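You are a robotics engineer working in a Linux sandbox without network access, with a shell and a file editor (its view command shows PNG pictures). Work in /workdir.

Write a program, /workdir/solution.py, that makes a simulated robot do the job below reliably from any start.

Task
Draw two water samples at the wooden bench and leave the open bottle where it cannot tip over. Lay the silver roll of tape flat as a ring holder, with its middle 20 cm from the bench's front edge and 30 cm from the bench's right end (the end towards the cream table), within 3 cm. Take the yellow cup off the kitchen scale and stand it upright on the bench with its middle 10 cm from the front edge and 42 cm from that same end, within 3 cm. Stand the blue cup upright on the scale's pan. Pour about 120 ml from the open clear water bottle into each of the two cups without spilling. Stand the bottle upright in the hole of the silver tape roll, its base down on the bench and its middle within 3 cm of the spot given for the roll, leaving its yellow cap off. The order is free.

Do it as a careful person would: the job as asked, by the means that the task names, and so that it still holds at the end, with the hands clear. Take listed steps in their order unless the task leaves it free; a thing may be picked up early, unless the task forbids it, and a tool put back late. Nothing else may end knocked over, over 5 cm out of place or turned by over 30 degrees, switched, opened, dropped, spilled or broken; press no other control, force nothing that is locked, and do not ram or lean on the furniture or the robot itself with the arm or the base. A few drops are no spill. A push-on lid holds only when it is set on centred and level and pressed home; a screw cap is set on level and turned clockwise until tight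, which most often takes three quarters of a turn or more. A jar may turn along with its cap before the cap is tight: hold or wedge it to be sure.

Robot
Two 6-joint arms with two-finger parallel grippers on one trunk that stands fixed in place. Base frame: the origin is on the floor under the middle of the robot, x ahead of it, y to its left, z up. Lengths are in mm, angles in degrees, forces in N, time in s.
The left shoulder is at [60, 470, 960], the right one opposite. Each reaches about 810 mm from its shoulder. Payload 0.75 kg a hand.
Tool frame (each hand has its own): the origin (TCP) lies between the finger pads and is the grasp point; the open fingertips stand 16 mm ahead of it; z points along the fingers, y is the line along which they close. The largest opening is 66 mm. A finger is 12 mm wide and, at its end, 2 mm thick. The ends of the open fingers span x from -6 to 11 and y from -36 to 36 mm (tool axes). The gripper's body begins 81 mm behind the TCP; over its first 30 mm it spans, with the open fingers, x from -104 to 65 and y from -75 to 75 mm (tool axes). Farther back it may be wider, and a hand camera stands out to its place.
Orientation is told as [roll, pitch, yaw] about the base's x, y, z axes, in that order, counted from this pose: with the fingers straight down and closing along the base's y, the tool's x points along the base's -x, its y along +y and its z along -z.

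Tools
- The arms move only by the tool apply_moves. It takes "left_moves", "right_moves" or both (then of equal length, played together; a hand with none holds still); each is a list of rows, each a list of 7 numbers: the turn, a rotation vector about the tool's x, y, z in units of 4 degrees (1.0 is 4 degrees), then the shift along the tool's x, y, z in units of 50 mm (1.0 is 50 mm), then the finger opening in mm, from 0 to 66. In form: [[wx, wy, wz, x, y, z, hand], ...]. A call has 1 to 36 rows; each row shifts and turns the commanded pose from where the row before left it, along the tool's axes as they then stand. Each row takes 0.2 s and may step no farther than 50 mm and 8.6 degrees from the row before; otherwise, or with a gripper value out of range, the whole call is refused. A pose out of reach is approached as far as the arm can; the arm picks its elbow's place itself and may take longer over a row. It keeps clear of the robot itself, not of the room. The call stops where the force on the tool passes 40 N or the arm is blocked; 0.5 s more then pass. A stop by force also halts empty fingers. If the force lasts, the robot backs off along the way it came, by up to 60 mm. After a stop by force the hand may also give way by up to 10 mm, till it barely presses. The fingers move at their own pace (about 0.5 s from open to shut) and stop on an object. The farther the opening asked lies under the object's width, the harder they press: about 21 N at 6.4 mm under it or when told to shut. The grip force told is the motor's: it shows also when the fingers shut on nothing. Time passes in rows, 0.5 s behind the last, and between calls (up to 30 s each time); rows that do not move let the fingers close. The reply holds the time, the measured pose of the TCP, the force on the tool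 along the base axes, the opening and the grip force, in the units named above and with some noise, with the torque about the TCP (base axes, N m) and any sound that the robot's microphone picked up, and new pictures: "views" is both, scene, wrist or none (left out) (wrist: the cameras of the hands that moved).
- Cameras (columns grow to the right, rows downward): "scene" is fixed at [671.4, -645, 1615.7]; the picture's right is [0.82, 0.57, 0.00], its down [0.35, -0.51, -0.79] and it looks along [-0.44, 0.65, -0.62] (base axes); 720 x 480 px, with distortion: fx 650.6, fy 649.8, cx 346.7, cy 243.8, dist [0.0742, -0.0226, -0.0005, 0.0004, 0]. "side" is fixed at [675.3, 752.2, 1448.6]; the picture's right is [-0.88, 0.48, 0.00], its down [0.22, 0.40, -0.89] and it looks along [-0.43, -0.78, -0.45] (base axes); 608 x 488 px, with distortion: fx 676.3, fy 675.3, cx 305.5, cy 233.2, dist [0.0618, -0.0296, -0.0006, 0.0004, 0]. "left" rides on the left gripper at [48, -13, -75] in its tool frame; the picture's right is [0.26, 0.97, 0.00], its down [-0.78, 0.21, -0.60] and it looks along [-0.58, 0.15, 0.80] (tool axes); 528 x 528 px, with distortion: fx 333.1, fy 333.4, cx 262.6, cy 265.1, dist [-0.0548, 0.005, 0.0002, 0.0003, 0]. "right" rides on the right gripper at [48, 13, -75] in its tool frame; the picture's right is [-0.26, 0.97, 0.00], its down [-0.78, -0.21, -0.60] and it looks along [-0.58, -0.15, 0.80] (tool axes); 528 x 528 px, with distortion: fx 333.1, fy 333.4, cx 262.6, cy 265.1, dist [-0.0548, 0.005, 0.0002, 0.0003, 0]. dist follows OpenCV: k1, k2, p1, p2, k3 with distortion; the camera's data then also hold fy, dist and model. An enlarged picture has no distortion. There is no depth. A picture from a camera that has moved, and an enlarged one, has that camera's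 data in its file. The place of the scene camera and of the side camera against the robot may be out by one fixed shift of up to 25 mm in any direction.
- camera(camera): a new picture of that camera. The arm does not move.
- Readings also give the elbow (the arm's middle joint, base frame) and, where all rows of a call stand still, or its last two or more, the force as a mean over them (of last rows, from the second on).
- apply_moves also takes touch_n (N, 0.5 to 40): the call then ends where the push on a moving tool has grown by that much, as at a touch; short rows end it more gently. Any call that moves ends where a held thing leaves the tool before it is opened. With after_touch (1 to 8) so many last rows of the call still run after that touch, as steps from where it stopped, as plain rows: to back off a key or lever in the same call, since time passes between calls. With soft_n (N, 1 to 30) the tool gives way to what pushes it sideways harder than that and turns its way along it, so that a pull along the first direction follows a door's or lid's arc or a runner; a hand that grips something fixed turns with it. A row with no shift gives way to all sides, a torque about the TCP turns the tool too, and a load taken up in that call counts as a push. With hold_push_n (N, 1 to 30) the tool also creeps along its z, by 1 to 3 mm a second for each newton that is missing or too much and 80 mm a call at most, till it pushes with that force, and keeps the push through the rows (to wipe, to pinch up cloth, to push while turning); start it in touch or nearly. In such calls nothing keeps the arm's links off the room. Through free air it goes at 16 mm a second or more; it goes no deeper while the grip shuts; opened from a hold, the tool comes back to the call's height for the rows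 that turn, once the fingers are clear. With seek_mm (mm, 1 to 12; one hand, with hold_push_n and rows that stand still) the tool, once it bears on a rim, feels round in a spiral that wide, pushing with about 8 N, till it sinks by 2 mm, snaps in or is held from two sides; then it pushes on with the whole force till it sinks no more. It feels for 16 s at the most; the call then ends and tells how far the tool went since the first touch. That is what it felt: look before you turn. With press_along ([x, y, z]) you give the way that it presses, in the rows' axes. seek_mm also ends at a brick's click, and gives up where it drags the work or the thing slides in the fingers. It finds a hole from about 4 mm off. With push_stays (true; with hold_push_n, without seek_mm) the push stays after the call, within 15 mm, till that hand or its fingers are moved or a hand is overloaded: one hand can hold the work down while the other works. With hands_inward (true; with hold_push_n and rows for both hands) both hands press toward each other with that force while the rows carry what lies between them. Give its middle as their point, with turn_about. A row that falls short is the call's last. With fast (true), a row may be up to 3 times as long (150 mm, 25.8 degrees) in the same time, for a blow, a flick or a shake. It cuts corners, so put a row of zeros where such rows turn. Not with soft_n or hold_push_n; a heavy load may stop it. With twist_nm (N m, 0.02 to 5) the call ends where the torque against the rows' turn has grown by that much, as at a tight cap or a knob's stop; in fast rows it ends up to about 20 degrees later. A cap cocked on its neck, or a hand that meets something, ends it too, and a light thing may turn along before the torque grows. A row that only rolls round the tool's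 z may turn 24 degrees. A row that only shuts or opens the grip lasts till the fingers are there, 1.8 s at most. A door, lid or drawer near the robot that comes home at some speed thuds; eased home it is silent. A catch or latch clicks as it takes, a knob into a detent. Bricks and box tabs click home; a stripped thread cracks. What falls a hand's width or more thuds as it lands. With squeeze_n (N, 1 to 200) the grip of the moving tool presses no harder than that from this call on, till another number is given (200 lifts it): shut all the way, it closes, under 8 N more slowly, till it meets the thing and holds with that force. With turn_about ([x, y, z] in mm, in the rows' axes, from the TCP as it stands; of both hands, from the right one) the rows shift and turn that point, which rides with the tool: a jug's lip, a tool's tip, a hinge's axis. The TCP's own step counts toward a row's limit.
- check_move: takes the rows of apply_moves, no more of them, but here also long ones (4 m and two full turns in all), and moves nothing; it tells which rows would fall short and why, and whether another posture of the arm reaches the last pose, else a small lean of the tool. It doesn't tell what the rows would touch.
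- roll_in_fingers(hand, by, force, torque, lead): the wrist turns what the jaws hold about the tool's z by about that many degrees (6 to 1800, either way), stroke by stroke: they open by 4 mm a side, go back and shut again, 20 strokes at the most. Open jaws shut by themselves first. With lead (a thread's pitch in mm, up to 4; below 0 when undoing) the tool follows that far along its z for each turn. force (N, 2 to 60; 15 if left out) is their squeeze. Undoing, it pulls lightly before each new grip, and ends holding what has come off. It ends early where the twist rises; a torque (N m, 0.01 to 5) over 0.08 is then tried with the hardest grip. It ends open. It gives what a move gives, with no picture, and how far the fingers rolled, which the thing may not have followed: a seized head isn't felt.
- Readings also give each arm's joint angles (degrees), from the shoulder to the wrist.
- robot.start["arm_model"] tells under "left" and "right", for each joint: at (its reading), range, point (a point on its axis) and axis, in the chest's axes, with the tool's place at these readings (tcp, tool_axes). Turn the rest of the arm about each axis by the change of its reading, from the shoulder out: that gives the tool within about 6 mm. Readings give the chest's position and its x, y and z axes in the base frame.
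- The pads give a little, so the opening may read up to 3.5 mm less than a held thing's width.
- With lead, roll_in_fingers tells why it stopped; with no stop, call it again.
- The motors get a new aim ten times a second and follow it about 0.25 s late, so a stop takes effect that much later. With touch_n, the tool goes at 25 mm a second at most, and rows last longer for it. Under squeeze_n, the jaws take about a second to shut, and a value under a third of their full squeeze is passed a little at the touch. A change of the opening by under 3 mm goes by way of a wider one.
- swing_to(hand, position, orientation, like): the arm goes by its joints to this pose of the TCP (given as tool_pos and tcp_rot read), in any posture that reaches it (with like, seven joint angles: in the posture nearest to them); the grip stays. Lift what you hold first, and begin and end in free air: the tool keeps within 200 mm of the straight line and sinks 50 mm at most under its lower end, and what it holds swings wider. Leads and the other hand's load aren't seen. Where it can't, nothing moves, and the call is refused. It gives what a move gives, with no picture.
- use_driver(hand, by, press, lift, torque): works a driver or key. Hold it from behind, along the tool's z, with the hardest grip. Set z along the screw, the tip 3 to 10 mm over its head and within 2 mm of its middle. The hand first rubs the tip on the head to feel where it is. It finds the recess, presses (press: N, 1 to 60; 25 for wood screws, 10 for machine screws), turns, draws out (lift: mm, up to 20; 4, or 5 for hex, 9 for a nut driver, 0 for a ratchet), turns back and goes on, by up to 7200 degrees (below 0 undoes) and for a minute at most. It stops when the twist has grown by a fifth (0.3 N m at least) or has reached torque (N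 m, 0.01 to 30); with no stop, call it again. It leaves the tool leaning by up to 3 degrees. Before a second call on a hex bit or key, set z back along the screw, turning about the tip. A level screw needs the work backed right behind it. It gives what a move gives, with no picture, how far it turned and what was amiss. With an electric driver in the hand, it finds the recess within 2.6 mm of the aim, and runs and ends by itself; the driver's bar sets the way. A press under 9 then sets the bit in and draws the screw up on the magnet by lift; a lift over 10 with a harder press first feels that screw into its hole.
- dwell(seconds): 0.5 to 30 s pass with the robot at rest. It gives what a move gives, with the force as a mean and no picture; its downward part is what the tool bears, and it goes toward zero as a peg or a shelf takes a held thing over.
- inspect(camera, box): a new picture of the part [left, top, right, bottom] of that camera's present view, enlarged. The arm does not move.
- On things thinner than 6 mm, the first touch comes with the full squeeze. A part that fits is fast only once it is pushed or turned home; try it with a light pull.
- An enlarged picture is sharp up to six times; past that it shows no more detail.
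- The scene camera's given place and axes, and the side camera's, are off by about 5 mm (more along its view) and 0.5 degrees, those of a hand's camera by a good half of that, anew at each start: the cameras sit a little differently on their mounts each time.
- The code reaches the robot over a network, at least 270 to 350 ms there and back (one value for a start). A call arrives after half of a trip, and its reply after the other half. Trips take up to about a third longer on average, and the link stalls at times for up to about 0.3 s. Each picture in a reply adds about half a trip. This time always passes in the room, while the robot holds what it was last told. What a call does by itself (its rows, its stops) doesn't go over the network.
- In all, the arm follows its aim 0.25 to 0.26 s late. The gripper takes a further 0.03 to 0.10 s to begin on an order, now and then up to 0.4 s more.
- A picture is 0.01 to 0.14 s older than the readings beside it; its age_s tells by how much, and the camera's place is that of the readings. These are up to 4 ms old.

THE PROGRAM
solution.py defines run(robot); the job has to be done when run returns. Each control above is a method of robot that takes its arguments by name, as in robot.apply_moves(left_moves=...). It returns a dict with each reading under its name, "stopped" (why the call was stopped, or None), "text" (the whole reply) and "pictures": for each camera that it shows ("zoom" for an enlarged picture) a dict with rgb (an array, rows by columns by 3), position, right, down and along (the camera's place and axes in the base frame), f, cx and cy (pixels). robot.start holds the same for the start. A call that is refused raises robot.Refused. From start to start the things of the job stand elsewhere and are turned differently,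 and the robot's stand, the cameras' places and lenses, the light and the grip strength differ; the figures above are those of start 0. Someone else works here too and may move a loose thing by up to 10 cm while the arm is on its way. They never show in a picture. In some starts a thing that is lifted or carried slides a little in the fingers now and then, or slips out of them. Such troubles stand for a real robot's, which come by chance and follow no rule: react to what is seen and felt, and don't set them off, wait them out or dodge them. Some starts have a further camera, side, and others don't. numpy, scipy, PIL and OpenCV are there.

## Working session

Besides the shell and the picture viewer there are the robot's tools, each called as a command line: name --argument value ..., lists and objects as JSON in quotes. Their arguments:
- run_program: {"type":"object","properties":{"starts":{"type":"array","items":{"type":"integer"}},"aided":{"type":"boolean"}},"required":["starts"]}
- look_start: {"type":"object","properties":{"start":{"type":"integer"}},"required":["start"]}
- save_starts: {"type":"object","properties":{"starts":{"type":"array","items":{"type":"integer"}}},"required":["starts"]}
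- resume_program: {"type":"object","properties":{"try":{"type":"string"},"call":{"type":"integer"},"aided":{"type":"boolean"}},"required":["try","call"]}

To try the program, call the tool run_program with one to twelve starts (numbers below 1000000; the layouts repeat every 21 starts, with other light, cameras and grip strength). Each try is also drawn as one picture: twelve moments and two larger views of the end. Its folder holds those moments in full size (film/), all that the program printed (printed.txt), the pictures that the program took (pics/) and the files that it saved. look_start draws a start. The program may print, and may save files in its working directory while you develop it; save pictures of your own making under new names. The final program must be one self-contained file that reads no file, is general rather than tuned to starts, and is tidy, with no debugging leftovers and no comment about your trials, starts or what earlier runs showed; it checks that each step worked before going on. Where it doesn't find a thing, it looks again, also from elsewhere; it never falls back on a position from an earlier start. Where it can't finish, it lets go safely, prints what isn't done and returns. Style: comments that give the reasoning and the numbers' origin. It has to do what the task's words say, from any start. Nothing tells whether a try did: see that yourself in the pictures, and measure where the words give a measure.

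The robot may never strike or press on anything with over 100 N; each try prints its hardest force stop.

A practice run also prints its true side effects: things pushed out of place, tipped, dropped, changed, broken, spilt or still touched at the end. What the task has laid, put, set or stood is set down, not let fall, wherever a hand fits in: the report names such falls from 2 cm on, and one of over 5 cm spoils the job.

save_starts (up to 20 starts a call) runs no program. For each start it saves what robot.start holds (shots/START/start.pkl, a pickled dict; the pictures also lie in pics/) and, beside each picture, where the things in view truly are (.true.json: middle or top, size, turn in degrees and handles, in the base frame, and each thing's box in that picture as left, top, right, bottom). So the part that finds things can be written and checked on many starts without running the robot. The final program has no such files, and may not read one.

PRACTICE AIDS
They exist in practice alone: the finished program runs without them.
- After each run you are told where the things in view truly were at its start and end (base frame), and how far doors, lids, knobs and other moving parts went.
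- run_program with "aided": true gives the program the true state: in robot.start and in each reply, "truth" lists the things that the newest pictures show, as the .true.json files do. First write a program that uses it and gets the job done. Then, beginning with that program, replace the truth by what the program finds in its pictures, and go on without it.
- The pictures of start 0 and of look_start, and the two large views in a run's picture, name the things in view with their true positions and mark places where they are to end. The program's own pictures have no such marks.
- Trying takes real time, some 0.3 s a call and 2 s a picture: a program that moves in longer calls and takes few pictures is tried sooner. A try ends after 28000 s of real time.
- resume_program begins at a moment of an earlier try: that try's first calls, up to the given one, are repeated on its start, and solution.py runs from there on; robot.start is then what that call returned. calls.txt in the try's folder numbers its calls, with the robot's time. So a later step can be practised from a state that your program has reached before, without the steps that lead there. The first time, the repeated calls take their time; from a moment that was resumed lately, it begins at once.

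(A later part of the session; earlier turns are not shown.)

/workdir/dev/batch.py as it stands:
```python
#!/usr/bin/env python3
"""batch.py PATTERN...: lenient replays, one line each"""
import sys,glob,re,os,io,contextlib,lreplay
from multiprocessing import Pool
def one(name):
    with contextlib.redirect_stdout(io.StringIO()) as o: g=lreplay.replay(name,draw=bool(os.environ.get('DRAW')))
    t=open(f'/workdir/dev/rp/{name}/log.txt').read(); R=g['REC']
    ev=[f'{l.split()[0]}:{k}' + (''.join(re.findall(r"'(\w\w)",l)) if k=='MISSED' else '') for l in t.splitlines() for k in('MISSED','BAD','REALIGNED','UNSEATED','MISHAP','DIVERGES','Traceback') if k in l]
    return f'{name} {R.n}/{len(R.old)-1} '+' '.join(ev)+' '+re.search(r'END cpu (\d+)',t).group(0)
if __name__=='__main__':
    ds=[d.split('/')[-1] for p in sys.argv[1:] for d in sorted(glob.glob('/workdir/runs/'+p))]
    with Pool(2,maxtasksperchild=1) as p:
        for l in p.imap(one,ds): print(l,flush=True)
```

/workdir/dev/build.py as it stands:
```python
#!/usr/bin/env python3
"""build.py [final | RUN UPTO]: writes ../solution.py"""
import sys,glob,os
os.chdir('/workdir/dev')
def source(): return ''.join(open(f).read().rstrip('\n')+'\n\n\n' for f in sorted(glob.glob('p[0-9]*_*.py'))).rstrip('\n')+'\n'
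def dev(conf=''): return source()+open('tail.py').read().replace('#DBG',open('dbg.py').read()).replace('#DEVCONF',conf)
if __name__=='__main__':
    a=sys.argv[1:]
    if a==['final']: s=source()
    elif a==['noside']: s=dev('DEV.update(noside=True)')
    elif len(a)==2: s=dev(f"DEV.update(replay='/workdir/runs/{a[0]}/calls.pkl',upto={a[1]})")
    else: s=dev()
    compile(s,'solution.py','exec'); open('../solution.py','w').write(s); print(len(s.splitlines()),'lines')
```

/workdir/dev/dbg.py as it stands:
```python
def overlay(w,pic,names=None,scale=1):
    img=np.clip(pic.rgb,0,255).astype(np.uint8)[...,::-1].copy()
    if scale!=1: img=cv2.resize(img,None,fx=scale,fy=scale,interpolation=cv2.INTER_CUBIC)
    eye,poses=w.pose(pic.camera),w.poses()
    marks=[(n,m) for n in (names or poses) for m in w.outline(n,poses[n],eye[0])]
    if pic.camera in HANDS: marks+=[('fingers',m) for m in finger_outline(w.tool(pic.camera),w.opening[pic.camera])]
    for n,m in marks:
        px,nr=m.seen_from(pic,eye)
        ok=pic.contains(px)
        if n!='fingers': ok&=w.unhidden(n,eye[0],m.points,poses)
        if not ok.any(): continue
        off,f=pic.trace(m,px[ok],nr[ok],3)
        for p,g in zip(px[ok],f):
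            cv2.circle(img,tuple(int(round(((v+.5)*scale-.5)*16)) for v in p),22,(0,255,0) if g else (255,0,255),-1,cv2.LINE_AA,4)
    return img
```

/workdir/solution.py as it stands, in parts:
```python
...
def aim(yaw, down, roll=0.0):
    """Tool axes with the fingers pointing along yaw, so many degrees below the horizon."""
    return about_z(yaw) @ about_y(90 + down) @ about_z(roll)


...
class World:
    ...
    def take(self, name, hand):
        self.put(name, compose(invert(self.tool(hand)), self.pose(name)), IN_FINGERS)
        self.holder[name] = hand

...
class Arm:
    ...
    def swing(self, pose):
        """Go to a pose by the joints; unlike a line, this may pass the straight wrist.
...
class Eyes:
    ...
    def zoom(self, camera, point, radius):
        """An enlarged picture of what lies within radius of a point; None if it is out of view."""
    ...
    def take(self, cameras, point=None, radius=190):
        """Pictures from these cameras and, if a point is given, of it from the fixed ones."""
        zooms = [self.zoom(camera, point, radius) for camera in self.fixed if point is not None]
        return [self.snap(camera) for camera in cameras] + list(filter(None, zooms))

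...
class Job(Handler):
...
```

View /workdir/dev/m.png

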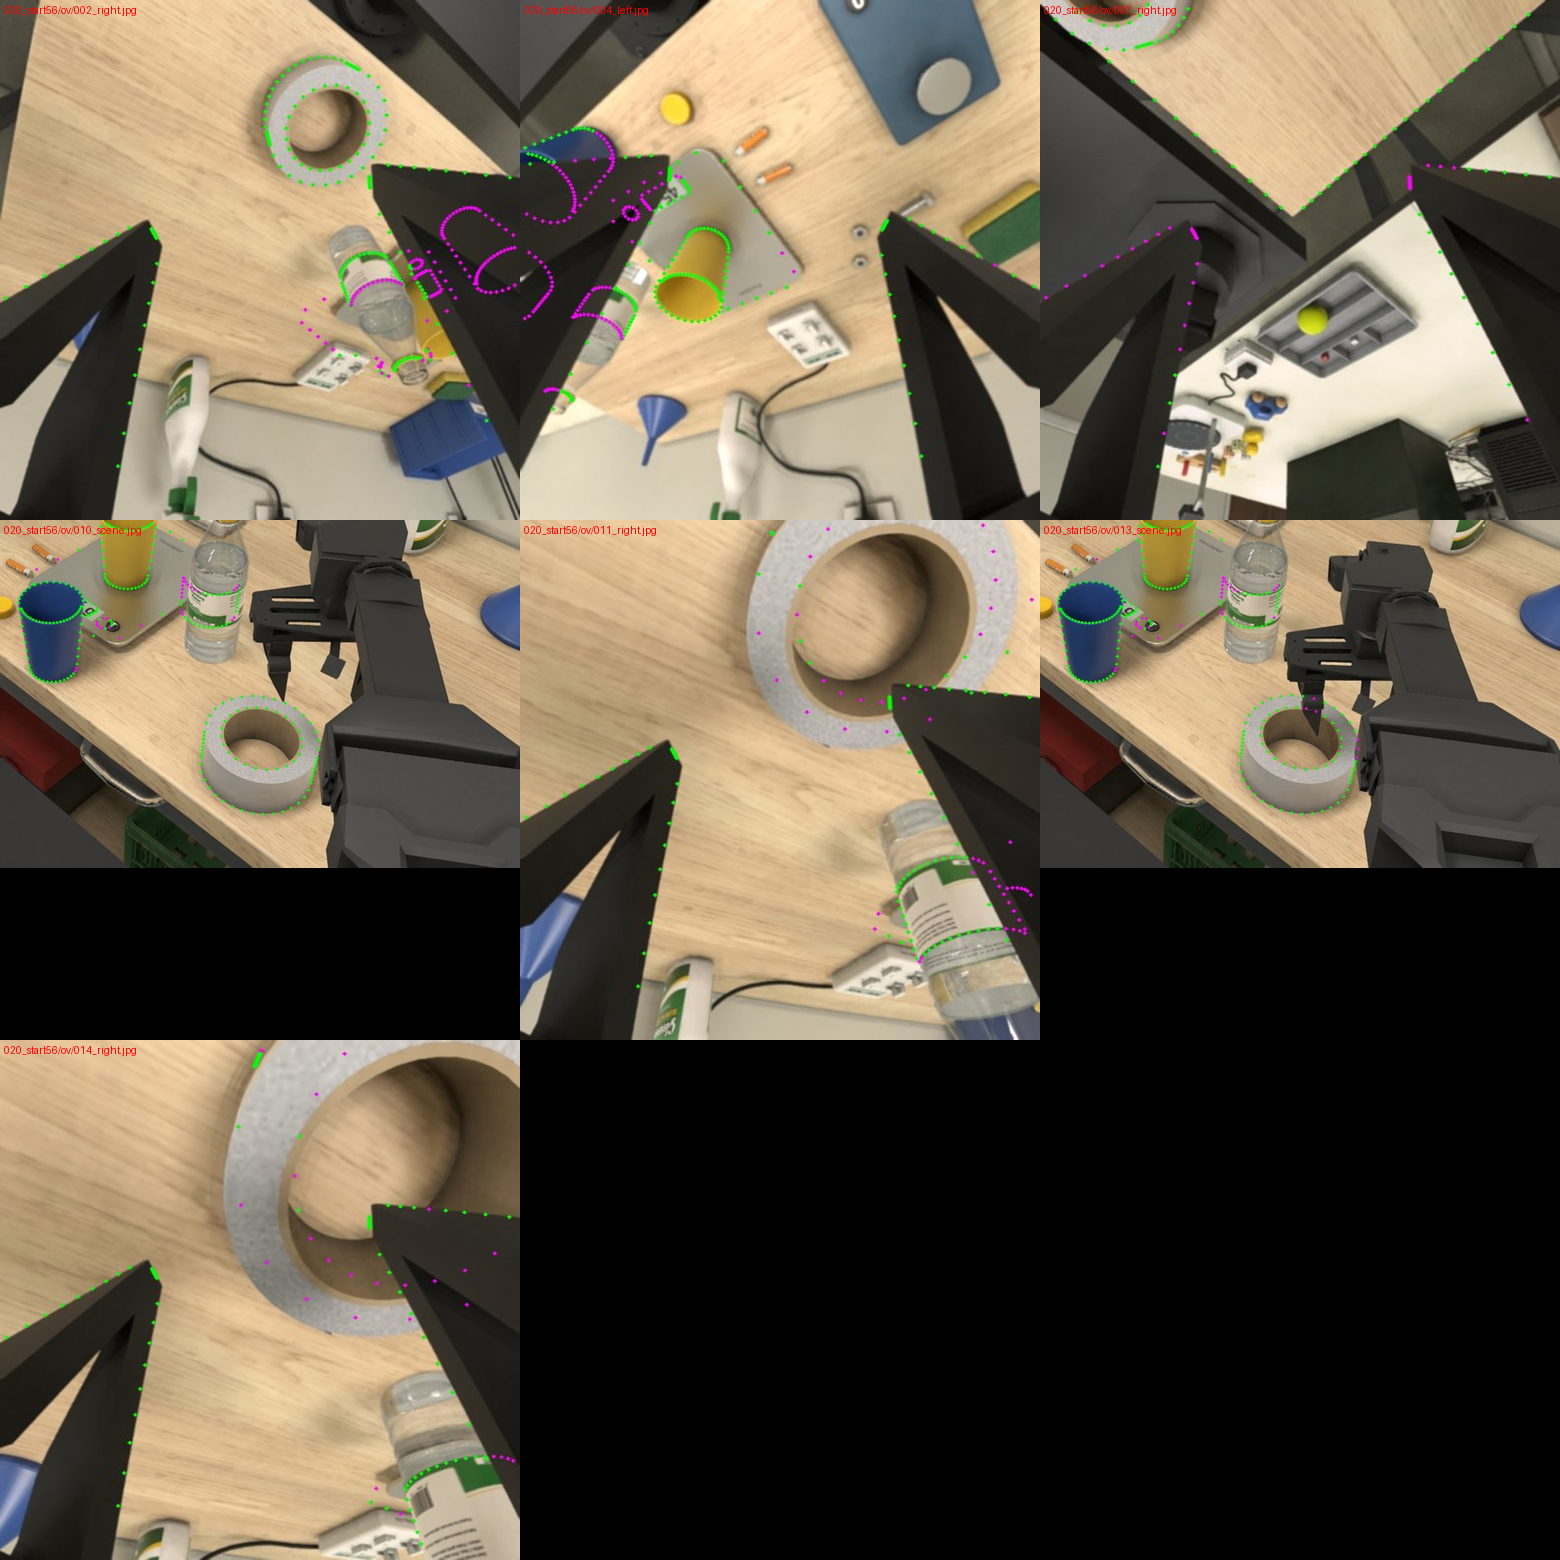

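```bash
cd /workdir/dev
cat > probe_survey.py <<'EOF'
import build
s=build.dev()+'''
def work(j):
    for cam in j.eyes.fixed:
        j.eyes.zoom(cam, np.array([430, -50, 960.]), 270)
        j.eyes.zoom(cam, np.array([430, -140, 960.]), 190)
        j.eyes.zoom(cam, np.array([410, 50, 960.]), 190)
    for h, p, y in [("right", (330, -330, 1190), 45), ("right", (330, -330, 1190), 68), ("right", (290, -215, 1190), 25), ("right", (290, -215, 1190), 50),
                    ("right", (360, -380, 1190), -120), ("left", (340, 270, 1190), -45), ("left", (340, 270, 1190), -70), ("left", (255, 190, 1190), -30), ("left", (255, 190, 1190), -55)]:
        j.arms[h].swing((np.array(p, float), aim(y, 88))); j.eyes.take([h])
    raise EndOfLog
Job.work = work
'''
open('../solution.py','w').write(s)
EOF
python3 probe_survey.py; cat t_init.py | sed -n 1,25p
```

```text
import sys,pickle,json,time
exec(open('p1_geom.py').read()+open('p2_vision.py').read()+open('p3_world.py').read())
np.set_printoptions(precision=1,suppress=True,linewidth=200)
def truth(s):
    T=json.load(open(f'/workdir/shots/{s%21}/pics/000_scene.true.json'))['things']; o={}
    for t in T:
        n={'duct tape':'tape','full water bottle':'bottle'}.get(t['name'])
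        if t['name']=='plastic cup': n='blue' if t['centre'][2]<960 else 'yellow'
        if n: o[n]=np.array([*t['centre'][:2],t['foot_top_z'][0]])
    o['scale']=o['yellow']+[2,0,-18]; o['bench']=o['yellow']-[200,570,18]; return o
if __name__=='__main__':
  for s in range(int(sys.argv[1]),int(sys.argv[2])):
    st=pickle.load(open(f'/workdir/shots/{s}/start.pkl','rb')); T=truth(s); t0=time.time()
    for cam in('scene','side'):
        w=World(st); pic=w.picture(cam,st['pictures'][cam]); o=[]
        for n in('yellow','blue','tape','bottle'):
            sc,p=w.search(n,[pic],(450,-50),(260,400),6,height=918 if n=='yellow' else None); e=norm(p[0]-T[n]); o.append(f"{n} {sc:.2f} {e:3.0f}"+('!' if e>45 else ' '))
            if sc>.3: w.put(n,p,STANDING)
        if w.knows('yellow'):
            sc,p=w.search('scale',[pic],w.pose('yellow')[0],80,6,range(-90,91,6),900); e=norm(p[0]-T['scale']); o.append(f"scale {sc:.2f} {e:3.0f} y{heading(p[1][:,0]):.0f}"+('!' if e>45 else ' '))
        print(s,cam[:2],' '.join(o),f'{time.time()-t0:.0f}s')
```

run_program --starts '[54,55,56,40,66,200,201,202,203,204,205,206]' --aided true

```text
start 54: the program ran to its end; ended at 49 s after 25 calls; force stops 0; side effects: none; picture: runs/022_start54/film.png
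truly, at the start (base frame, mm): duct tape middle [379.0, -174.0, 924.0], turned -107.0 degrees; side bench top top [573.0, 300.0, 900.0], turned -90.0 degrees; plastic cup middle [448.0, 120.0, 968.0], turned -90.0 degrees; plastic cup middle [290.0, 90.0, 950.0], turned -90.0 degrees; kitchen scale pan top [468.0, 120.0, 918.0], turned -90.0 degrees; full water bottle middle [514.0, -19.0, 1006.0], turned 160.0 degrees; force gauge power button middle [313.0, 441.0, 942.0], slid to -0.0 (shut 0.0, open 2.0); force gauge anvil middle [406.0, 423.0, 961.0], slid to -0.0 (shut 0.0, open 12.0); force gauge zero button middle [317.0, 391.0, 942.0], slid to -0.0 (shut 0.0, open 2.0); force gauge middle [370.0, 420.0, 924.0], turned -86.0 degrees; rechargeable cell middle [371.0, 245.0, 905.0], turned -86.0 degrees; rechargeable cell middle [416.0, 245.0, 905.0], turned -97.0 degrees; bolt middle [540.0, 360.0, 909.0], turned -80.0 degrees; lid middle [300.0, 200.0, 906.0], turned -90.0 degrees; microfibre cloth middle [391.0, 749.0, 903.0]; nut middle [540.0, 295.0, 904.0], turned -30.0 degrees
truly, at the end (base frame, mm): duct tape middle [379.0, -174.0, 924.0], turned -107.0 degrees; side bench top top [573.0, 300.0, 900.0], turned -90.0 degrees; plastic cup middle [448.0, 120.0, 968.0], turned -90.0 degrees; plastic cup middle [290.0, 90.0, 950.0], turned -90.0 degrees; kitchen scale pan top [468.0, 120.0, 918.0], turned -90.0 degrees; full water bottle middle [514.0, -19.0, 1006.0], turned 160.0 degrees; lid middle [300.0, 200.0, 906.0], turned -90.0 degrees; rechargeable cell middle [371.0, 245.0, 905.0], turned -86.0 degrees; kitchen scale tare button middle [364.0, 65.0, 919.0], slid to -0.0 (shut 0.0, open 2.0); force gauge zero button middle [317.0, 391.0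, 942.0], slid to -0.0 (shut 0.0, open 2.0); rechargeable cell middle [416.0, 245.0, 905.0], turned -97.0 degrees; kitchen scale middle [450.0, 120.0, 909.0], turned -90.0 degrees; force gauge anvil middle [406.0, 423.0, 961.0], slid to -0.0 (shut 0.0, open 12.0); force gauge middle [370.0, 420.0, 924.0], turned -86.0 degrees; nut middle [540.0, 295.0, 904.0], turned -30.0 degrees; bolt middle [540.0, 360.0, 909.0], turned -80.0 degrees
truly, parts that move: force gauge power button slides from 0 (shut) to 2 (open) mm: -0 at the start, -0 to -0 on the way, -0 at the end; force gauge anvil slides from 0 (shut) to 12 (open) mm: -0 at the start, -0 to -0 on the way, -0 at the end; force gauge zero button slides from 0 (shut) to 2 (open) mm: -0 at the start, -0 to -0 on the way, -0 at the end; kitchen scale tare button slides from 0 (shut) to 2 (open) mm: -0 at the start, -0 to -0 on the way, -0 at the end

start 55: the program ran to its end; ended at 48 s after 25 calls; force stops 0; side effects: none; picture: runs/022_start55/film.png
truly, at the start (base frame, mm): duct tape middle [330.0, -192.0, 924.0], turned -151.0 degrees; side bench top top [573.0, 250.0, 900.0], turned -90.0 degrees; plastic cup middle [448.0, 70.0, 968.0], turned -90.0 degrees; plastic cup middle [287.0, 30.0, 950.0], turned 4.0 degrees; kitchen scale pan top [468.0, 70.0, 918.0], turned -90.0 degrees; full water bottle middle [501.0, -71.0, 1006.0], turned -82.0 degrees; force gauge power button middle [313.0, 391.0, 942.0], slid to -0.0 (shut 0.0, open 2.0); force gauge anvil middle [406.0, 373.0, 961.0], slid to -0.0 (shut 0.0, open 12.0); force gauge zero button middle [317.0, 341.0, 942.0], slid to -0.0 (shut 0.0, open 2.0); force gauge middle [370.0, 370.0, 924.0], turned -86.0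 degrees; microfibre cloth middle [391.0, 699.0, 903.0]; bolt middle [540.0, 310.0, 909.0], turned -80.0 degrees; rechargeable cell middle [371.0, 195.0, 905.0], turned -86.0 degrees; rechargeable cell middle [416.0, 195.0, 905.0], turned -97.0 degrees; sponge middle [620.0, 409.0, 916.0]; lid middle [300.0, 150.0, 906.0], turned -90.0 degrees
truly, at the end (base frame, mm): duct tape middle [330.0, -192.0, 924.0], turned -151.0 degrees; side bench top top [573.0, 250.0, 900.0], turned -90.0 degrees; plastic cup middle [448.0, 70.0, 968.0], turned -90.0 degrees; plastic cup middle [287.0, 30.0, 950.0], turned 4.0 degrees; kitchen scale pan top [468.0, 70.0, 918.0], turned -90.0 degrees; full water bottle middle [501.0, -71.0, 1006.0], turned -82.0 degrees; lid middle [300.0, 150.0, 906.0], turned -90.0 degrees; force gauge zero button middle [317.0, 341.0, 942.0], slid to -0.0 (shut 0.0, open 2.0); rechargeable cell middle [371.0, 195.0, 905.0], turned -86.0 degrees; force gauge power button middle [313.0, 391.0, 942.0], slid to -0.0 (shut 0.0, open 2.0); rechargeable cell middle [416.0, 195.0, 905.0], turned -97.0 degrees; force gauge anvil middle [406.0, 373.0, 961.0], slid to -0.0 (shut 0.0, open 12.0); kitchen scale tare button middle [364.0, 15.0, 919.0], slid to -0.0 (shut 0.0, open 2.0); force gauge middle [370.0, 370.0, 924.0], turned -86.0 degrees; kitchen scale middle [450.0, 70.0, 909.0], turned -90.0 degrees; nut middle [540.0, 245.0, 904.0], turned -30.0 degrees
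truly, parts that move: force gauge power button slides from 0 (shut) to 2 (open) mm: -0 at the start, -0 to -0 on the way, -0 at the end; force gauge anvil slides from 0 (shut) to 12 (open) mm: -0 at the start, -0 to -0 on the way, -0 at the end; force gauge zero button slides from 0 (shut) to 2 (open) mm: -0 at the start, -0 to -0 on the way, -0 at the end; kitchen scale tare button slides from 0 (shut) to 2 (open) mm: -0 at the start, -0 to -0 on the way, -0 at the end

start 56: the program ran to its end; ended at 48 s after 25 calls; force stops 0; side effects: none; picture: runs/022_start56/film.png
truly, at the start (base frame, mm): duct tape middle [325.0, -228.0, 924.0], turned 102.0 degrees; side bench top top [573.0, 250.0, 900.0], turned -90.0 degrees; plastic cup middle [448.0, 70.0, 968.0], turned -90.0 degrees; plastic cup middle [279.0, 32.0, 950.0], turned -104.0 degrees; kitchen scale pan top [468.0, 70.0, 918.0], turned -90.0 degrees; full water bottle middle [435.0, -81.0, 1006.0], turned -101.0 degrees; force gauge power button middle [313.0, 391.0, 942.0], slid to -0.0 (shut 0.0, open 2.0); force gauge anvil middle [406.0, 373.0, 961.0], slid to -0.0 (shut 0.0, open 12.0); force gauge zero button middle [317.0, 341.0, 942.0], slid to -0.0 (shut 0.0, open 2.0); force gauge middle [370.0, 370.0, 924.0], turned -86.0 degrees; microfibre cloth middle [391.0, 699.0, 903.0]; rechargeable cell middle [371.0, 195.0, 905.0], turned -86.0 degrees; bolt middle [540.0, 310.0, 909.0], turned -80.0 degrees; rechargeable cell middle [416.0, 195.0, 905.0], turned -97.0 degrees; lid middle [300.0, 150.0, 906.0], turned -90.0 degrees; sponge middle [620.0, 409.0, 916.0]
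truly, at the end (base frame, mm): duct tape middle [325.0, -228.0, 924.0], turned 102.0 degrees; side bench top top [573.0, 250.0, 900.0], turned -90.0 degrees; plastic cup middle [448.0, 70.0, 968.0], turned -90.0 degrees; plastic cup middle [279.0, 32.0, 950.0], turned -104.0 degrees; kitchen scale pan top [468.0, 70.0, 918.0], turned -90.0 degrees; full water bottle middle [435.0, -81.0, 1006.0], turned -101.0 degrees; lid middle [300.0, 150.0, 906.0], turned -90.0 degrees; force gauge zero button middle [317.0, 341.0, 942.0], slid to -0.0 (shut 0.0, open 2.0); rechargeable cell middle [371.0, 195.0, 905.0], turned -86.0 degrees; force gauge power button middle [313.0, 391.0, 942.0], slid to -0.0 (shut 0.0, open 2.0); rechargeable cell middle [416.0, 195.0, 905.0], turned -97.0 degrees; force gauge anvil middle [406.0, 373.0, 961.0], slid to -0.0 (shut 0.0, open 12.0); kitchen scale tare button middle [364.0, 15.0, 919.0], slid to -0.0 (shut 0.0, open 2.0); force gauge middle [370.0, 370.0, 924.0], turned -86.0 degrees; kitchen scale middle [450.0, 70.0, 909.0], turned -90.0 degrees; nut middle [540.0, 245.0, 904.0], turned -30.0 degrees
truly, parts that move: force gauge power button slides from 0 (shut) to 2 (open) mm: -0 at the start, -0 to -0 on the way, -0 at the end; force gauge anvil slides from 0 (shut) to 12 (open) mm: -0 at the start, -0 to -0 on the way, -0 at the end; force gauge zero button slides from 0 (shut) to 2 (open) mm: -0 at the start, -0 to -0 on the way, -0 at the end; kitchen scale tare button slides from 0 (shut) to 2 (open) mm: -0 at the start, -0 to -0 on the way, -0 at the end

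start 40: the program ran to its end; ended at 48 s after 25 calls; force stops 0; side effects: none; picture: runs/022_start40/film.png
truly, at the start (base frame, mm): duct tape middle [330.0, -170.0, 924.0], turned 105.0 degrees; side bench top top [573.0, 300.0, 900.0], turned -90.0 degrees; plastic cup middle [448.0, 120.0, 968.0], turned -90.0 degrees; plastic cup middle [290.0, 90.0, 950.0], turned -90.0 degrees; kitchen scale pan top [468.0, 120.0, 918.0], turned -90.0 degrees; full water bottle middle [495.0, -22.0, 1006.0], turned -158.0 degrees; force gauge power button middle [313.0, 441.0, 942.0], slid to -0.0 (shut 0.0, open 2.0); force gauge anvil middle [406.0, 423.0, 961.0], slid to -0.0 (shut 0.0, open 12.0); force gauge zero button middle [317.0, 391.0, 942.0], slid to -0.0 (shut 0.0, open 2.0); force gauge middle [370.0, 420.0, 924.0], turned -86.0 degrees; rechargeable cell middle [371.0, 245.0, 905.0], turned -86.0 degrees; rechargeable cell middle [416.0, 245.0, 905.0], turned -97.0 degrees; bolt middle [540.0, 360.0, 909.0], turned -80.0 degrees; lid middle [300.0, 200.0, 906.0], turned -90.0 degrees; microfibre cloth middle [391.0, 749.0, 903.0]; nut middle [540.0, 295.0, 904.0], turned -30.0 degrees
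truly, at the end (base frame, mm): duct tape middle [330.0, -170.0, 924.0], turned 105.0 degrees; side bench top top [573.0, 300.0, 900.0], turned -90.0 degrees; plastic cup middle [448.0, 120.0, 968.0], turned -90.0 degrees; plastic cup middle [290.0, 90.0, 950.0], turned -90.0 degrees; kitchen scale pan top [468.0, 120.0, 918.0], turned -90.0 degrees; full water bottle middle [495.0, -22.0, 1006.0], turned -158.0 degrees; lid middle [300.0, 200.0, 906.0], turned -90.0 degrees; rechargeable cell middle [371.0, 245.0, 905.0], turned -86.0 degrees; kitchen scale tare button middle [364.0, 65.0, 919.0], slid to -0.0 (shut 0.0, open 2.0); force gauge zero button middle [317.0, 391.0, 942.0], slid to -0.0 (shut 0.0, open 2.0); rechargeable cell middle [416.0, 245.0, 905.0], turned -97.0 degrees; kitchen scale middle [450.0, 120.0, 909.0], turned -90.0 degrees; force gauge middle [370.0, 420.0, 924.0], turned -86.0 degrees; nut middle [540.0, 295.0, 904.0], turned -30.0 degrees; bolt middle [540.0, 360.0, 909.0], turned -80.0 degrees; nut middle [585.0, 275.0, 904.0], turned 70.0 degrees
truly, parts that move: force gauge power button slides from 0 (shut) to 2 (open) mm: -0 at the start, -0 to -0 on the way, -0 at the end; force gauge anvil slides from 0 (shut) to 12 (open) mm: -0 at the start, -0 to -0 on the way, -0 at the end; force gauge zero button slides from 0 (shut) to 2 (open) mm: -0 at the start, -0 to -0 on the way, -0 at the end; kitchen scale tare button slides from 0 (shut) to 2 (open) mm: -0 at the start, -0 to -0 on the way, -0 at the end

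start 66: the program ran to its end; ended at 50 s after 25 calls; force stops 0; side effects: none; picture: runs/022_start66/film.png
truly, at the start (base frame, mm): duct tape middle [323.0, -190.0, 924.0], turned -28.0 degrees; side bench top top [573.0, 250.0, 900.0], turned -90.0 degrees; plastic cup middle [448.0, 70.0, 968.0], turned -90.0 degrees; plastic cup middle [290.0, 40.0, 950.0], turned -90.0 degrees; full water bottle middle [493.0, -69.0, 1006.0], turned -71.0 degrees; force gauge power button middle [313.0, 391.0, 942.0], slid to -0.0 (shut 0.0, open 2.0); force gauge anvil middle [406.0, 373.0, 961.0], slid to -0.0 (shut 0.0, open 12.0); force gauge zero button middle [317.0, 341.0, 942.0], slid to -0.0 (shut 0.0, open 2.0); force gauge middle [370.0, 370.0, 924.0], turned -86.0 degrees; microfibre cloth middle [391.0, 699.0, 903.0]; bolt middle [540.0, 310.0, 909.0], turned -80.0 degrees; rechargeable cell middle [371.0, 195.0, 905.0], turned -86.0 degrees; rechargeable cell middle [416.0, 195.0, 905.0], turned -97.0 degrees; lid middle [300.0, 150.0, 906.0], turned -90.0 degrees; sponge middle [620.0, 409.0, 916.0]; nut middle [540.0, 245.0, 904.0], turned -30.0 degrees
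truly, at the end (base frame, mm): duct tape middle [323.0, -190.0, 924.0], turned -28.0 degrees; side bench top top [573.0, 250.0, 900.0], turned -90.0 degrees; plastic cup middle [448.0, 70.0, 968.0], turned -90.0 degrees; plastic cup middle [290.0, 40.0, 950.0], turned -90.0 degrees; full water bottle middle [493.0, -69.0, 1006.0], turned -71.0 degrees; lid middle [300.0, 150.0, 906.0], turned -90.0 degrees; force gauge zero button middle [317.0, 341.0, 942.0], slid to -0.0 (shut 0.0, open 2.0); rechargeable cell middle [371.0, 195.0, 905.0], turned -86.0 degrees; force gauge power button middle [313.0, 391.0, 942.0], slid to -0.0 (shut 0.0, open 2.0); rechargeable cell middle [416.0, 195.0, 905.0], turned -97.0 degrees; force gauge anvil middle [406.0, 373.0, 961.0], slid to -0.0 (shut 0.0, open 12.0); kitchen scale tare button middle [364.0, 15.0, 919.0], slid to -0.0 (shut 0.0, open 2.0); force gauge middle [370.0, 370.0, 924.0], turned -86.0 degrees; kitchen scale middle [450.0, 70.0, 909.0], turned -90.0 degrees; nut middle [540.0, 245.0, 904.0], turned -30.0 degrees; bolt middle [540.0, 310.0, 909.0], turned -80.0 degrees
truly, parts that move: force gauge power button slides from 0 (shut) to 2 (open) mm: -0 at the start, -0 to -0 on the way, -0 at the end; force gauge anvil slides from 0 (shut) to 12 (open) mm: -0 at the start, -0 to -0 on the way, -0 at the end; force gauge zero button slides from 0 (shut) to 2 (open) mm: -0 at the start, -0 to -0 on the way, -0 at the end; kitchen scale tare button slides from 0 (shut) to 2 (open) mm: -0 at the start, -0 to -0 on the way, -0 at the end

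start 200: the program ran to its end; ended at 49 s after 25 calls; force stops 0; side effects: none; picture: runs/022_start200/film.png
truly, at the start (base frame, mm): duct tape middle [399.0, -196.0, 924.0], turned -10.0 degrees; plastic cup middle [498.0, 70.0, 968.0], turned -90.0 degrees; plastic cup middle [328.0, 47.0, 950.0], turned -92.0 degrees; kitchen scale pan top [518.0, 70.0, 918.0], turned -90.0 degrees; full water bottle middle [544.0, -72.0, 1006.0], turned 81.0 degrees; force gauge power button middle [363.0, 391.0, 942.0], slid to -0.0 (shut 0.0, open 2.0); force gauge zero button middle [367.0, 341.0, 942.0], slid to -0.0 (shut 0.0, open 2.0); force gauge anvil middle [456.0, 373.0, 961.0], slid to -0.0 (shut 0.0, open 12.0); force gauge middle [420.0, 370.0, 924.0], turned -86.0 degrees; microfibre cloth middle [441.0, 699.0, 903.0]; rechargeable cell middle [421.0, 195.0, 905.0], turned -86.0 degrees; lid middle [350.0, 150.0, 906.0], turned -90.0 degrees; rechargeable cell middle [466.0, 195.0, 905.0], turned -97.0 degrees; bolt middle [590.0, 310.0, 909.0], turned -80.0 degrees; sponge middle [670.0, 409.0, 916.0]
truly, at the end (base frame, mm): duct tape middle [399.0, -196.0, 924.0], turned -10.0 degrees; side bench top top [623.0, 250.0, 900.0], turned -90.0 degrees; plastic cup middle [498.0, 70.0, 968.0], turned -90.0 degrees; plastic cup middle [328.0, 47.0, 950.0], turned -92.0 degrees; kitchen scale pan top [518.0, 70.0, 918.0], turned -90.0 degrees; full water bottle middle [544.0, -72.0, 1006.0], turned 81.0 degrees; lid middle [350.0, 150.0, 906.0], turned -90.0 degrees; force gauge zero button middle [367.0, 341.0, 942.0], slid to -0.0 (shut 0.0, open 2.0); rechargeable cell middle [421.0, 195.0, 905.0], turned -86.0 degrees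; force gauge power button middle [363.0, 391.0, 942.0], slid to -0.0 (shut 0.0, open 2.0); force gauge anvil middle [456.0, 373.0, 961.0], slid to -0.0 (shut 0.0, open 12.0); rechargeable cell middle [466.0, 195.0, 905.0], turned -97.0 degrees; force gauge middle [420.0, 370.0, 924.0], turned -86.0 degrees; kitchen scale tare button middle [414.0, 15.0, 919.0], slid to -0.0 (shut 0.0, open 2.0); kitchen scale middle [500.0, 70.0, 909.0], turned -90.0 degrees; nut middle [590.0, 245.0, 904.0], turned -30.0 degrees
truly, parts that move: force gauge power button slides from 0 (shut) to 2 (open) mm: -0 at the start, -0 to -0 on the way, -0 at the end; force gauge zero button slides from 0 (shut) to 2 (open) mm: -0 at the start, -0 to -0 on the way, -0 at the end; force gauge anvil slides from 0 (shut) to 12 (open) mm: -0 at the start, -0 to -0 on the way, -0 at the end; kitchen scale tare button slides from 0 (shut) to 2 (open) mm: -0 at the start, -0 to -0 on the way, -0 at the end

start 201: the program ran to its end; ended at 47 s after 25 calls; force stops 0; side effects: none; picture: runs/022_start201/film.png
truly, at the start (base frame, mm): duct tape middle [379.0, -174.0, 924.0], turned -107.0 degrees; side bench top top [573.0, 300.0, 900.0], turned -90.0 degrees; plastic cup middle [448.0, 120.0, 968.0], turned -90.0 degrees; plastic cup middle [290.0, 90.0, 950.0], turned -90.0 degrees; kitchen scale pan top [468.0, 120.0, 918.0], turned -90.0 degrees; full water bottle middle [514.0, -19.0, 1006.0], turned 160.0 degrees; force gauge power button middle [313.0, 441.0, 942.0], slid to -0.0 (shut 0.0, open 2.0); force gauge anvil middle [406.0, 423.0, 961.0], slid to -0.0 (shut 0.0, open 12.0); force gauge zero button middle [317.0, 391.0, 942.0], slid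 to -0.0 (shut 0.0, open 2.0); force gauge middle [370.0, 420.0, 924.0], turned -86.0 degrees; rechargeable cell middle [371.0, 245.0, 905.0], turned -86.0 degrees; rechargeable cell middle [416.0, 245.0, 905.0], turned -97.0 degrees; bolt middle [540.0, 360.0, 909.0], turned -80.0 degrees; lid middle [300.0, 200.0, 906.0], turned -90.0 degrees; microfibre cloth middle [391.0, 749.0, 903.0]; nut middle [540.0, 295.0, 904.0], turned -30.0 degrees
truly, at the end (base frame, mm): duct tape middle [379.0, -174.0, 924.0], turned -107.0 degrees; side bench top top [573.0, 300.0, 900.0], turned -90.0 degrees; plastic cup middle [448.0, 120.0, 968.0], turned -90.0 degrees; plastic cup middle [290.0, 90.0, 950.0], turned -90.0 degrees; kitchen scale pan top [468.0, 120.0, 918.0], turned -90.0 degrees; full water bottle middle [514.0, -19.0, 1006.0], turned 160.0 degrees; lid middle [300.0, 200.0, 906.0], turned -90.0 degrees; rechargeable cell middle [371.0, 245.0, 905.0], turned -86.0 degrees; kitchen scale tare button middle [364.0, 65.0, 919.0], slid to -0.0 (shut 0.0, open 2.0); force gauge zero button middle [317.0, 391.0, 942.0], slid to -0.0 (shut 0.0, open 2.0); rechargeable cell middle [416.0, 245.0, 905.0], turned -97.0 degrees; kitchen scale middle [450.0, 120.0, 909.0], turned -90.0 degrees; force gauge power button middle [313.0, 441.0, 942.0], slid to -0.0 (shut 0.0, open 2.0); force gauge anvil middle [406.0, 423.0, 961.0], slid to -0.0 (shut 0.0, open 12.0); force gauge middle [370.0, 420.0, 924.0], turned -86.0 degrees; nut middle [540.0, 295.0, 904.0], turned -30.0 degrees
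truly, parts that move: force gauge power button slides from 0 (shut) to 2 (open) mm: -0 at the start, -0 to -0 on the way, -0 at the end; force gauge anvil slides from 0 (shut) to 12 (open) mm: -0 at the start, -0 to -0 on the way, -0 at the end; force gauge zero button slides from 0 (shut) to 2 (open) mm: -0 at the start, -0 to -0 on the way, -0 at the end; kitchen scale tare button slides from 0 (shut) to 2 (open) mm: -0 at the start, -0 to -0 on the way, -0 at the end

start 202: the program ran to its end; ended at 48 s after 25 calls; force stops 0; side effects: none; picture: runs/022_start202/film.png
truly, at the start (base frame, mm): duct tape middle [330.0, -192.0, 924.0], turned -151.0 degrees; side bench top top [573.0, 250.0, 900.0], turned -90.0 degrees; plastic cup middle [448.0, 70.0, 968.0], turned -90.0 degrees; plastic cup middle [287.0, 30.0, 950.0], turned 4.0 degrees; kitchen scale pan top [468.0, 70.0, 918.0], turned -90.0 degrees; full water bottle middle [501.0, -71.0, 1006.0], turned -82.0 degrees; force gauge power button middle [313.0, 391.0, 942.0], slid to -0.0 (shut 0.0, open 2.0); force gauge anvil middle [406.0, 373.0, 961.0], slid to -0.0 (shut 0.0, open 12.0); force gauge zero button middle [317.0, 341.0, 942.0], slid to -0.0 (shut 0.0, open 2.0); force gauge middle [370.0, 370.0, 924.0], turned -86.0 degrees; microfibre cloth middle [391.0, 699.0, 903.0]; bolt middle [540.0, 310.0, 909.0], turned -80.0 degrees; rechargeable cell middle [371.0, 195.0, 905.0], turned -86.0 degrees; rechargeable cell middle [416.0, 195.0, 905.0], turned -97.0 degrees; sponge middle [620.0, 409.0, 916.0]; lid middle [300.0, 150.0, 906.0], turned -90.0 degrees
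truly, at the end (base frame, mm): duct tape middle [330.0, -192.0, 924.0], turned -151.0 degrees; side bench top top [573.0, 250.0, 900.0], turned -90.0 degrees; plastic cup middle [448.0, 70.0, 968.0], turned -90.0 degrees; plastic cup middle [287.0, 30.0, 950.0], turned 4.0 degrees; kitchen scale pan top [468.0, 70.0, 918.0], turned -90.0 degrees; full water bottle middle [501.0, -71.0, 1006.0], turned -82.0 degrees; lid middle [300.0, 150.0, 906.0], turned -90.0 degrees; force gauge zero button middle [317.0, 341.0, 942.0], slid to -0.0 (shut 0.0, open 2.0); rechargeable cell middle [371.0, 195.0, 905.0], turned -86.0 degrees; force gauge power button middle [313.0, 391.0, 942.0], slid to -0.0 (shut 0.0, open 2.0); rechargeable cell middle [416.0, 195.0, 905.0], turned -97.0 degrees; force gauge anvil middle [406.0, 373.0, 961.0], slid to -0.0 (shut 0.0, open 12.0); kitchen scale tare button middle [364.0, 15.0, 919.0], slid to -0.0 (shut 0.0, open 2.0); force gauge middle [370.0, 370.0, 924.0], turned -86.0 degrees; kitchen scale middle [450.0, 70.0, 909.0], turned -90.0 degrees; nut middle [540.0, 245.0, 904.0], turned -30.0 degrees
truly, parts that move: force gauge power button slides from 0 (shut) to 2 (open) mm: -0 at the start, -0 to -0 on the way, -0 at the end; force gauge anvil slides from 0 (shut) to 12 (open) mm: -0 at the start, -0 to -0 on the way, -0 at the end; force gauge zero button slides from 0 (shut) to 2 (open) mm: -0 at the start, -0 to -0 on the way, -0 at the end; kitchen scale tare button slides from 0 (shut) to 2 (open) mm: -0 at the start, -0 to -0 on the way, -0 at the end

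start 203: the program ran to its end; ended at 48 s after 25 calls; force stops 0; side effects: none; picture: runs/022_start203/film.png
truly, at the start (base frame, mm): duct tape middle [325.0, -228.0, 924.0], turned 102.0 degrees; side bench top top [573.0, 250.0, 900.0], turned -90.0 degrees; plastic cup middle [448.0, 70.0, 968.0], turned -90.0 degrees; plastic cup middle [279.0, 32.0, 950.0], turned -104.0 degrees; kitchen scale pan top [468.0, 70.0, 918.0], turned -90.0 degrees; full water bottle middle [435.0, -81.0, 1006.0], turned -101.0 degrees; force gauge power button middle [313.0, 391.0, 942.0], slid to -0.0 (shut 0.0, open 2.0); force gauge anvil middle [406.0, 373.0, 961.0], slid to -0.0 (shut 0.0, open 12.0); force gauge zero button middle [317.0, 341.0, 942.0], slid to -0.0 (shut 0.0, open 2.0); force gauge middle [370.0, 370.0, 924.0], turned -86.0 degrees; microfibre cloth middle [391.0, 699.0, 903.0]; bolt middle [540.0, 310.0, 909.0], turned -80.0 degrees; rechargeable cell middle [371.0, 195.0, 905.0], turned -86.0 degrees; rechargeable cell middle [416.0, 195.0, 905.0], turned -97.0 degrees; lid middle [300.0, 150.0, 906.0], turned -90.0 degrees; sponge middle [620.0, 409.0, 916.0]
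truly, at the end (base frame, mm): duct tape middle [325.0, -228.0, 924.0], turned 102.0 degrees; side bench top top [573.0, 250.0, 900.0], turned -90.0 degrees; plastic cup middle [448.0, 70.0, 968.0], turned -90.0 degrees; plastic cup middle [279.0, 32.0, 950.0], turned -104.0 degrees; kitchen scale pan top [468.0, 70.0, 918.0], turned -90.0 degrees; full water bottle middle [435.0, -81.0, 1006.0], turned -101.0 degrees; lid middle [300.0, 150.0, 906.0], turned -90.0 degrees; force gauge zero button middle [317.0, 341.0, 942.0], slid to -0.0 (shut 0.0, open 2.0); rechargeable cell middle [371.0, 195.0, 905.0], turned -86.0 degrees; force gauge power button middle [313.0, 391.0, 942.0], slid to -0.0 (shut 0.0, open 2.0); rechargeable cell middle [416.0, 195.0, 905.0], turned -97.0 degrees; force gauge anvil middle [406.0, 373.0, 961.0], slid to -0.0 (shut 0.0, open 12.0); force gauge middle [370.0, 370.0, 924.0], turned -86.0 degrees; kitchen scale tare button middle [364.0, 15.0, 919.0], slid to -0.0 (shut 0.0, open 2.0); kitchen scale middle [450.0, 70.0, 909.0], turned -90.0 degrees; nut middle [540.0, 245.0, 904.0], turned -30.0 degrees
truly, parts that move: force gauge power button slides from 0 (shut) to 2 (open) mm: -0 at the start, -0 to -0 on the way, -0 at the end; force gauge anvil slides from 0 (shut) to 12 (open) mm: -0 at the start, -0 to -0 on the way, -0 at the end; force gauge zero button slides from 0 (shut) to 2 (open) mm: -0 at the start, -0 to -0 on the way, -0 at the end; kitchen scale tare button slides from 0 (shut) to 2 (open) mm: -0 at the start, -0 to -0 on the way, -0 at the end

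start 204: the program ran to its end; ended at 50 s after 25 calls; force stops 0; side effects: none; picture: runs/022_start204/film.png
truly, at the start (base frame, mm): duct tape middle [393.0, -145.0, 924.0], turned 164.0 degrees; side bench top top [623.0, 300.0, 900.0], turned -90.0 degrees; plastic cup middle [498.0, 120.0, 968.0], turned -90.0 degrees; plastic cup middle [331.0, 119.0, 950.0], turned -9.0 degrees; full water bottle middle [526.0, -24.0, 1006.0], turned 28.0 degrees; force gauge power button middle [363.0, 441.0, 942.0], slid to -0.0 (shut 0.0, open 2.0); force gauge zero button middle [367.0, 391.0, 942.0], slid to -0.0 (shut 0.0, open 2.0); force gauge anvil middle [456.0, 423.0, 961.0], slid to -0.0 (shut 0.0, open 12.0); force gauge middle [420.0, 420.0, 924.0], turned -86.0 degrees; rechargeable cell middle [421.0, 245.0, 905.0], turned -86.0 degrees; lid middle [350.0, 200.0, 906.0], turned -90.0 degrees; rechargeable cell middle [466.0, 245.0, 905.0], turned -97.0 degrees; bolt middle [590.0, 360.0, 909.0], turned -80.0 degrees; microfibre cloth middle [441.0, 749.0, 903.0]; nut middle [590.0, 295.0, 904.0], turned -30.0 degrees; bolt middle [635.0, 340.0, 909.0], turned 20.0 degrees
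truly, at the end (base frame, mm): duct tape middle [393.0, -145.0, 924.0], turned 164.0 degrees; side bench top top [623.0, 300.0, 900.0], turned -90.0 degrees; plastic cup middle [498.0, 120.0, 968.0], turned -90.0 degrees; plastic cup middle [331.0, 119.0, 950.0], turned -9.0 degrees; full water bottle middle [526.0, -24.0, 1006.0], turned 28.0 degrees; lid middle [350.0, 200.0, 906.0], turned -90.0 degrees; rechargeable cell middle [421.0, 245.0, 905.0], turned -86.0 degrees; force gauge zero button middle [367.0, 391.0, 942.0], slid to -0.0 (shut 0.0, open 2.0); kitchen scale tare button middle [414.0, 65.0, 919.0], slid to -0.0 (shut 0.0, open 2.0); rechargeable cell middle [466.0, 245.0, 905.0], turned -97.0 degrees; force gauge power button middle [363.0, 441.0, 942.0], slid to -0.0 (shut 0.0, open 2.0); kitchen scale middle [500.0, 120.0, 909.0], turned -90.0 degrees; force gauge anvil middle [456.0, 423.0, 961.0], slid to -0.0 (shut 0.0, open 12.0); force gauge middle [420.0, 420.0, 924.0], turned -86.0 degrees
truly, parts that move: force gauge power button slides from 0 (shut) to 2 (open) mm: -0 at the start, -0 to -0 on the way, -0 at the end; force gauge zero button slides from 0 (shut) to 2 (open) mm: -0 at the start, -0 to -0 on the way, -0 at the end; force gauge anvil slides from 0 (shut) to 12 (open) mm: -0 at the start, -0 to -0 on the way, -0 at the end; kitchen scale tare button slides from 0 (shut) to 2 (open) mm: -0 at the start, -0 to -0 on the way, -0 at the end

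start 205: the program ran to its end; ended at 50 s after 25 calls; force stops 0; side effects: none; picture: runs/022_start205/film.png
truly, at the start (base frame, mm): duct tape middle [346.0, -149.0, 924.0], turned 85.0 degrees; side bench top top [623.0, 300.0, 900.0], turned -90.0 degrees; plastic cup middle [498.0, 120.0, 968.0], turned -90.0 degrees; plastic cup middle [331.0, 119.0, 950.0], turned -78.0 degrees; kitchen scale pan top [518.0, 120.0, 918.0], turned -90.0 degrees; full water bottle middle [507.0, -33.0, 1006.0], turned -139.0 degrees; force gauge power button middle [363.0, 441.0, 942.0], slid to -0.0 (shut 0.0, open 2.0); force gauge zero button middle [367.0, 391.0, 942.0], slid to -0.0 (shut 0.0, open 2.0); force gauge anvil middle [456.0, 423.0, 961.0], slid to -0.0 (shut 0.0, open 12.0); force gauge middle [420.0, 420.0, 924.0], turned -86.0 degrees; rechargeable cell middle [421.0, 245.0, 905.0], turned -86.0 degrees; lid middle [350.0, 200.0, 906.0], turned -90.0 degrees; rechargeable cell middle [466.0, 245.0, 905.0], turned -97.0 degrees; bolt middle [590.0, 360.0, 909.0], turned -80.0 degrees; microfibre cloth middle [441.0, 749.0, 903.0]; nut middle [590.0, 295.0, 904.0], turned -30.0 degrees
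truly, at the end (base frame, mm): duct tape middle [346.0, -149.0, 924.0], turned 85.0 degrees; side bench top top [623.0, 300.0, 900.0], turned -90.0 degrees; plastic cup middle [498.0, 120.0, 968.0], turned -90.0 degrees; plastic cup middle [331.0, 119.0, 950.0], turned -78.0 degrees; kitchen scale pan top [518.0, 120.0, 918.0], turned -90.0 degrees; full water bottle middle [507.0, -33.0, 1006.0], turned -139.0 degrees; lid middle [350.0, 200.0, 906.0], turned -90.0 degrees; rechargeable cell middle [421.0, 245.0, 905.0], turned -86.0 degrees; force gauge zero button middle [367.0, 391.0, 942.0], slid to -0.0 (shut 0.0, open 2.0); kitchen scale tare button middle [414.0, 65.0, 919.0], slid to -0.0 (shut 0.0, open 2.0); rechargeable cell middle [466.0, 245.0, 905.0], turned -97.0 degrees; force gauge power button middle [363.0, 441.0, 942.0], slid to -0.0 (shut 0.0, open 2.0); kitchen scale middle [500.0, 120.0, 909.0], turned -90.0 degrees; force gauge anvil middle [456.0, 423.0, 961.0], slid to -0.0 (shut 0.0, open 12.0); force gauge middle [420.0, 420.0, 924.0], turned -86.0 degrees
truly, parts that move: force gauge power button slides from 0 (shut) to 2 (open) mm: -0 at the start, -0 to -0 on the way, -0 at the end; force gauge zero button slides from 0 (shut) to 2 (open) mm: -0 at the start, -0 to -0 on the way, -0 at the end; force gauge anvil slides from 0 (shut) to 12 (open) mm: -0 at the start, -0 to -0 on the way, -0 at the end; kitchen scale tare button slides from 0 (shut) to 2 (open) mm: -0 at the start, -0 to -0 on the way, -0 at the end

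start 206: the program ran to its end; ended at 47 s after 25 calls; force stops 0; side effects: none; picture: runs/022_start206/film.png
truly, at the start (base frame, mm): duct tape middle [383.0, -208.0, 924.0], turned -79.0 degrees; side bench top top [623.0, 250.0, 900.0], turned -90.0 degrees; plastic cup middle [498.0, 70.0, 968.0], turned -90.0 degrees; plastic cup middle [335.0, 28.0, 950.0], turned -90.0 degrees; kitchen scale pan top [518.0, 70.0, 918.0], turned -90.0 degrees; full water bottle middle [495.0, -76.0, 1006.0], turned 42.0 degrees; force gauge power button middle [363.0, 391.0, 942.0], slid to -0.0 (shut 0.0, open 2.0); force gauge zero button middle [367.0, 341.0, 942.0], slid to -0.0 (shut 0.0, open 2.0); force gauge anvil middle [456.0, 373.0, 961.0], slid to -0.0 (shut 0.0, open 12.0); force gauge middle [420.0, 370.0, 924.0], turned -86.0 degrees; microfibre cloth middle [441.0, 699.0, 903.0]; rechargeable cell middle [421.0, 195.0, 905.0], turned -86.0 degrees; lid middle [350.0, 150.0, 906.0], turned -90.0 degrees; rechargeable cell middle [466.0, 195.0, 905.0], turned -97.0 degrees; bolt middle [590.0, 310.0, 909.0], turned -80.0 degrees; left side bench drawer middle [496.0, 579.0, 778.0], slid to 0.0 (shut 0.0, open 415.0)
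truly, at the end (base frame, mm): duct tape middle [383.0, -208.0, 924.0], turned -79.0 degrees; side bench top top [623.0, 250.0, 900.0], turned -90.0 degrees; plastic cup middle [498.0, 70.0, 968.0], turned -90.0 degrees; plastic cup middle [335.0, 28.0, 950.0], turned -90.0 degrees; kitchen scale pan top [518.0, 70.0, 918.0], turned -90.0 degrees; full water bottle middle [495.0, -76.0, 1006.0], turned 42.0 degrees; lid middle [350.0, 150.0, 906.0], turned -90.0 degrees; force gauge zero button middle [367.0, 341.0, 942.0], slid to -0.0 (shut 0.0, open 2.0); rechargeable cell middle [421.0, 195.0, 905.0], turned -86.0 degrees; force gauge power button middle [363.0, 391.0, 942.0], slid to -0.0 (shut 0.0, open 2.0); force gauge anvil middle [456.0, 373.0, 961.0], slid to -0.0 (shut 0.0, open 12.0); rechargeable cell middle [466.0, 195.0, 905.0], turned -97.0 degrees; force gauge middle [420.0, 370.0, 924.0], turned -86.0 degrees; kitchen scale tare button middle [414.0, 15.0, 919.0], slid to -0.0 (shut 0.0, open 2.0); kitchen scale middle [500.0, 70.0, 909.0], turned -90.0 degrees; nut middle [590.0, 245.0, 904.0], turned -30.0 degrees
truly, parts that move: force gauge power button slides from 0 (shut) to 2 (open) mm: -0 at the start, -0 to -0 on the way, -0 at the end; force gauge zero button slides from 0 (shut) to 2 (open) mm: -0 at the start, -0 to -0 on the way, -0 at the end; force gauge anvil slides from 0 (shut) to 12 (open) mm: -0 at the start, -0 to -0 on the way, -0 at the end; left side bench drawer slides from 0 (shut) to 415 (open) mm: 0 at the start, 0 to 0 on the way, 0 at the end; kitchen scale tare button slides from 0 (shut) to 2 (open) mm: -0 at the start, -0 to -0 on the way, -0 at the end
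```

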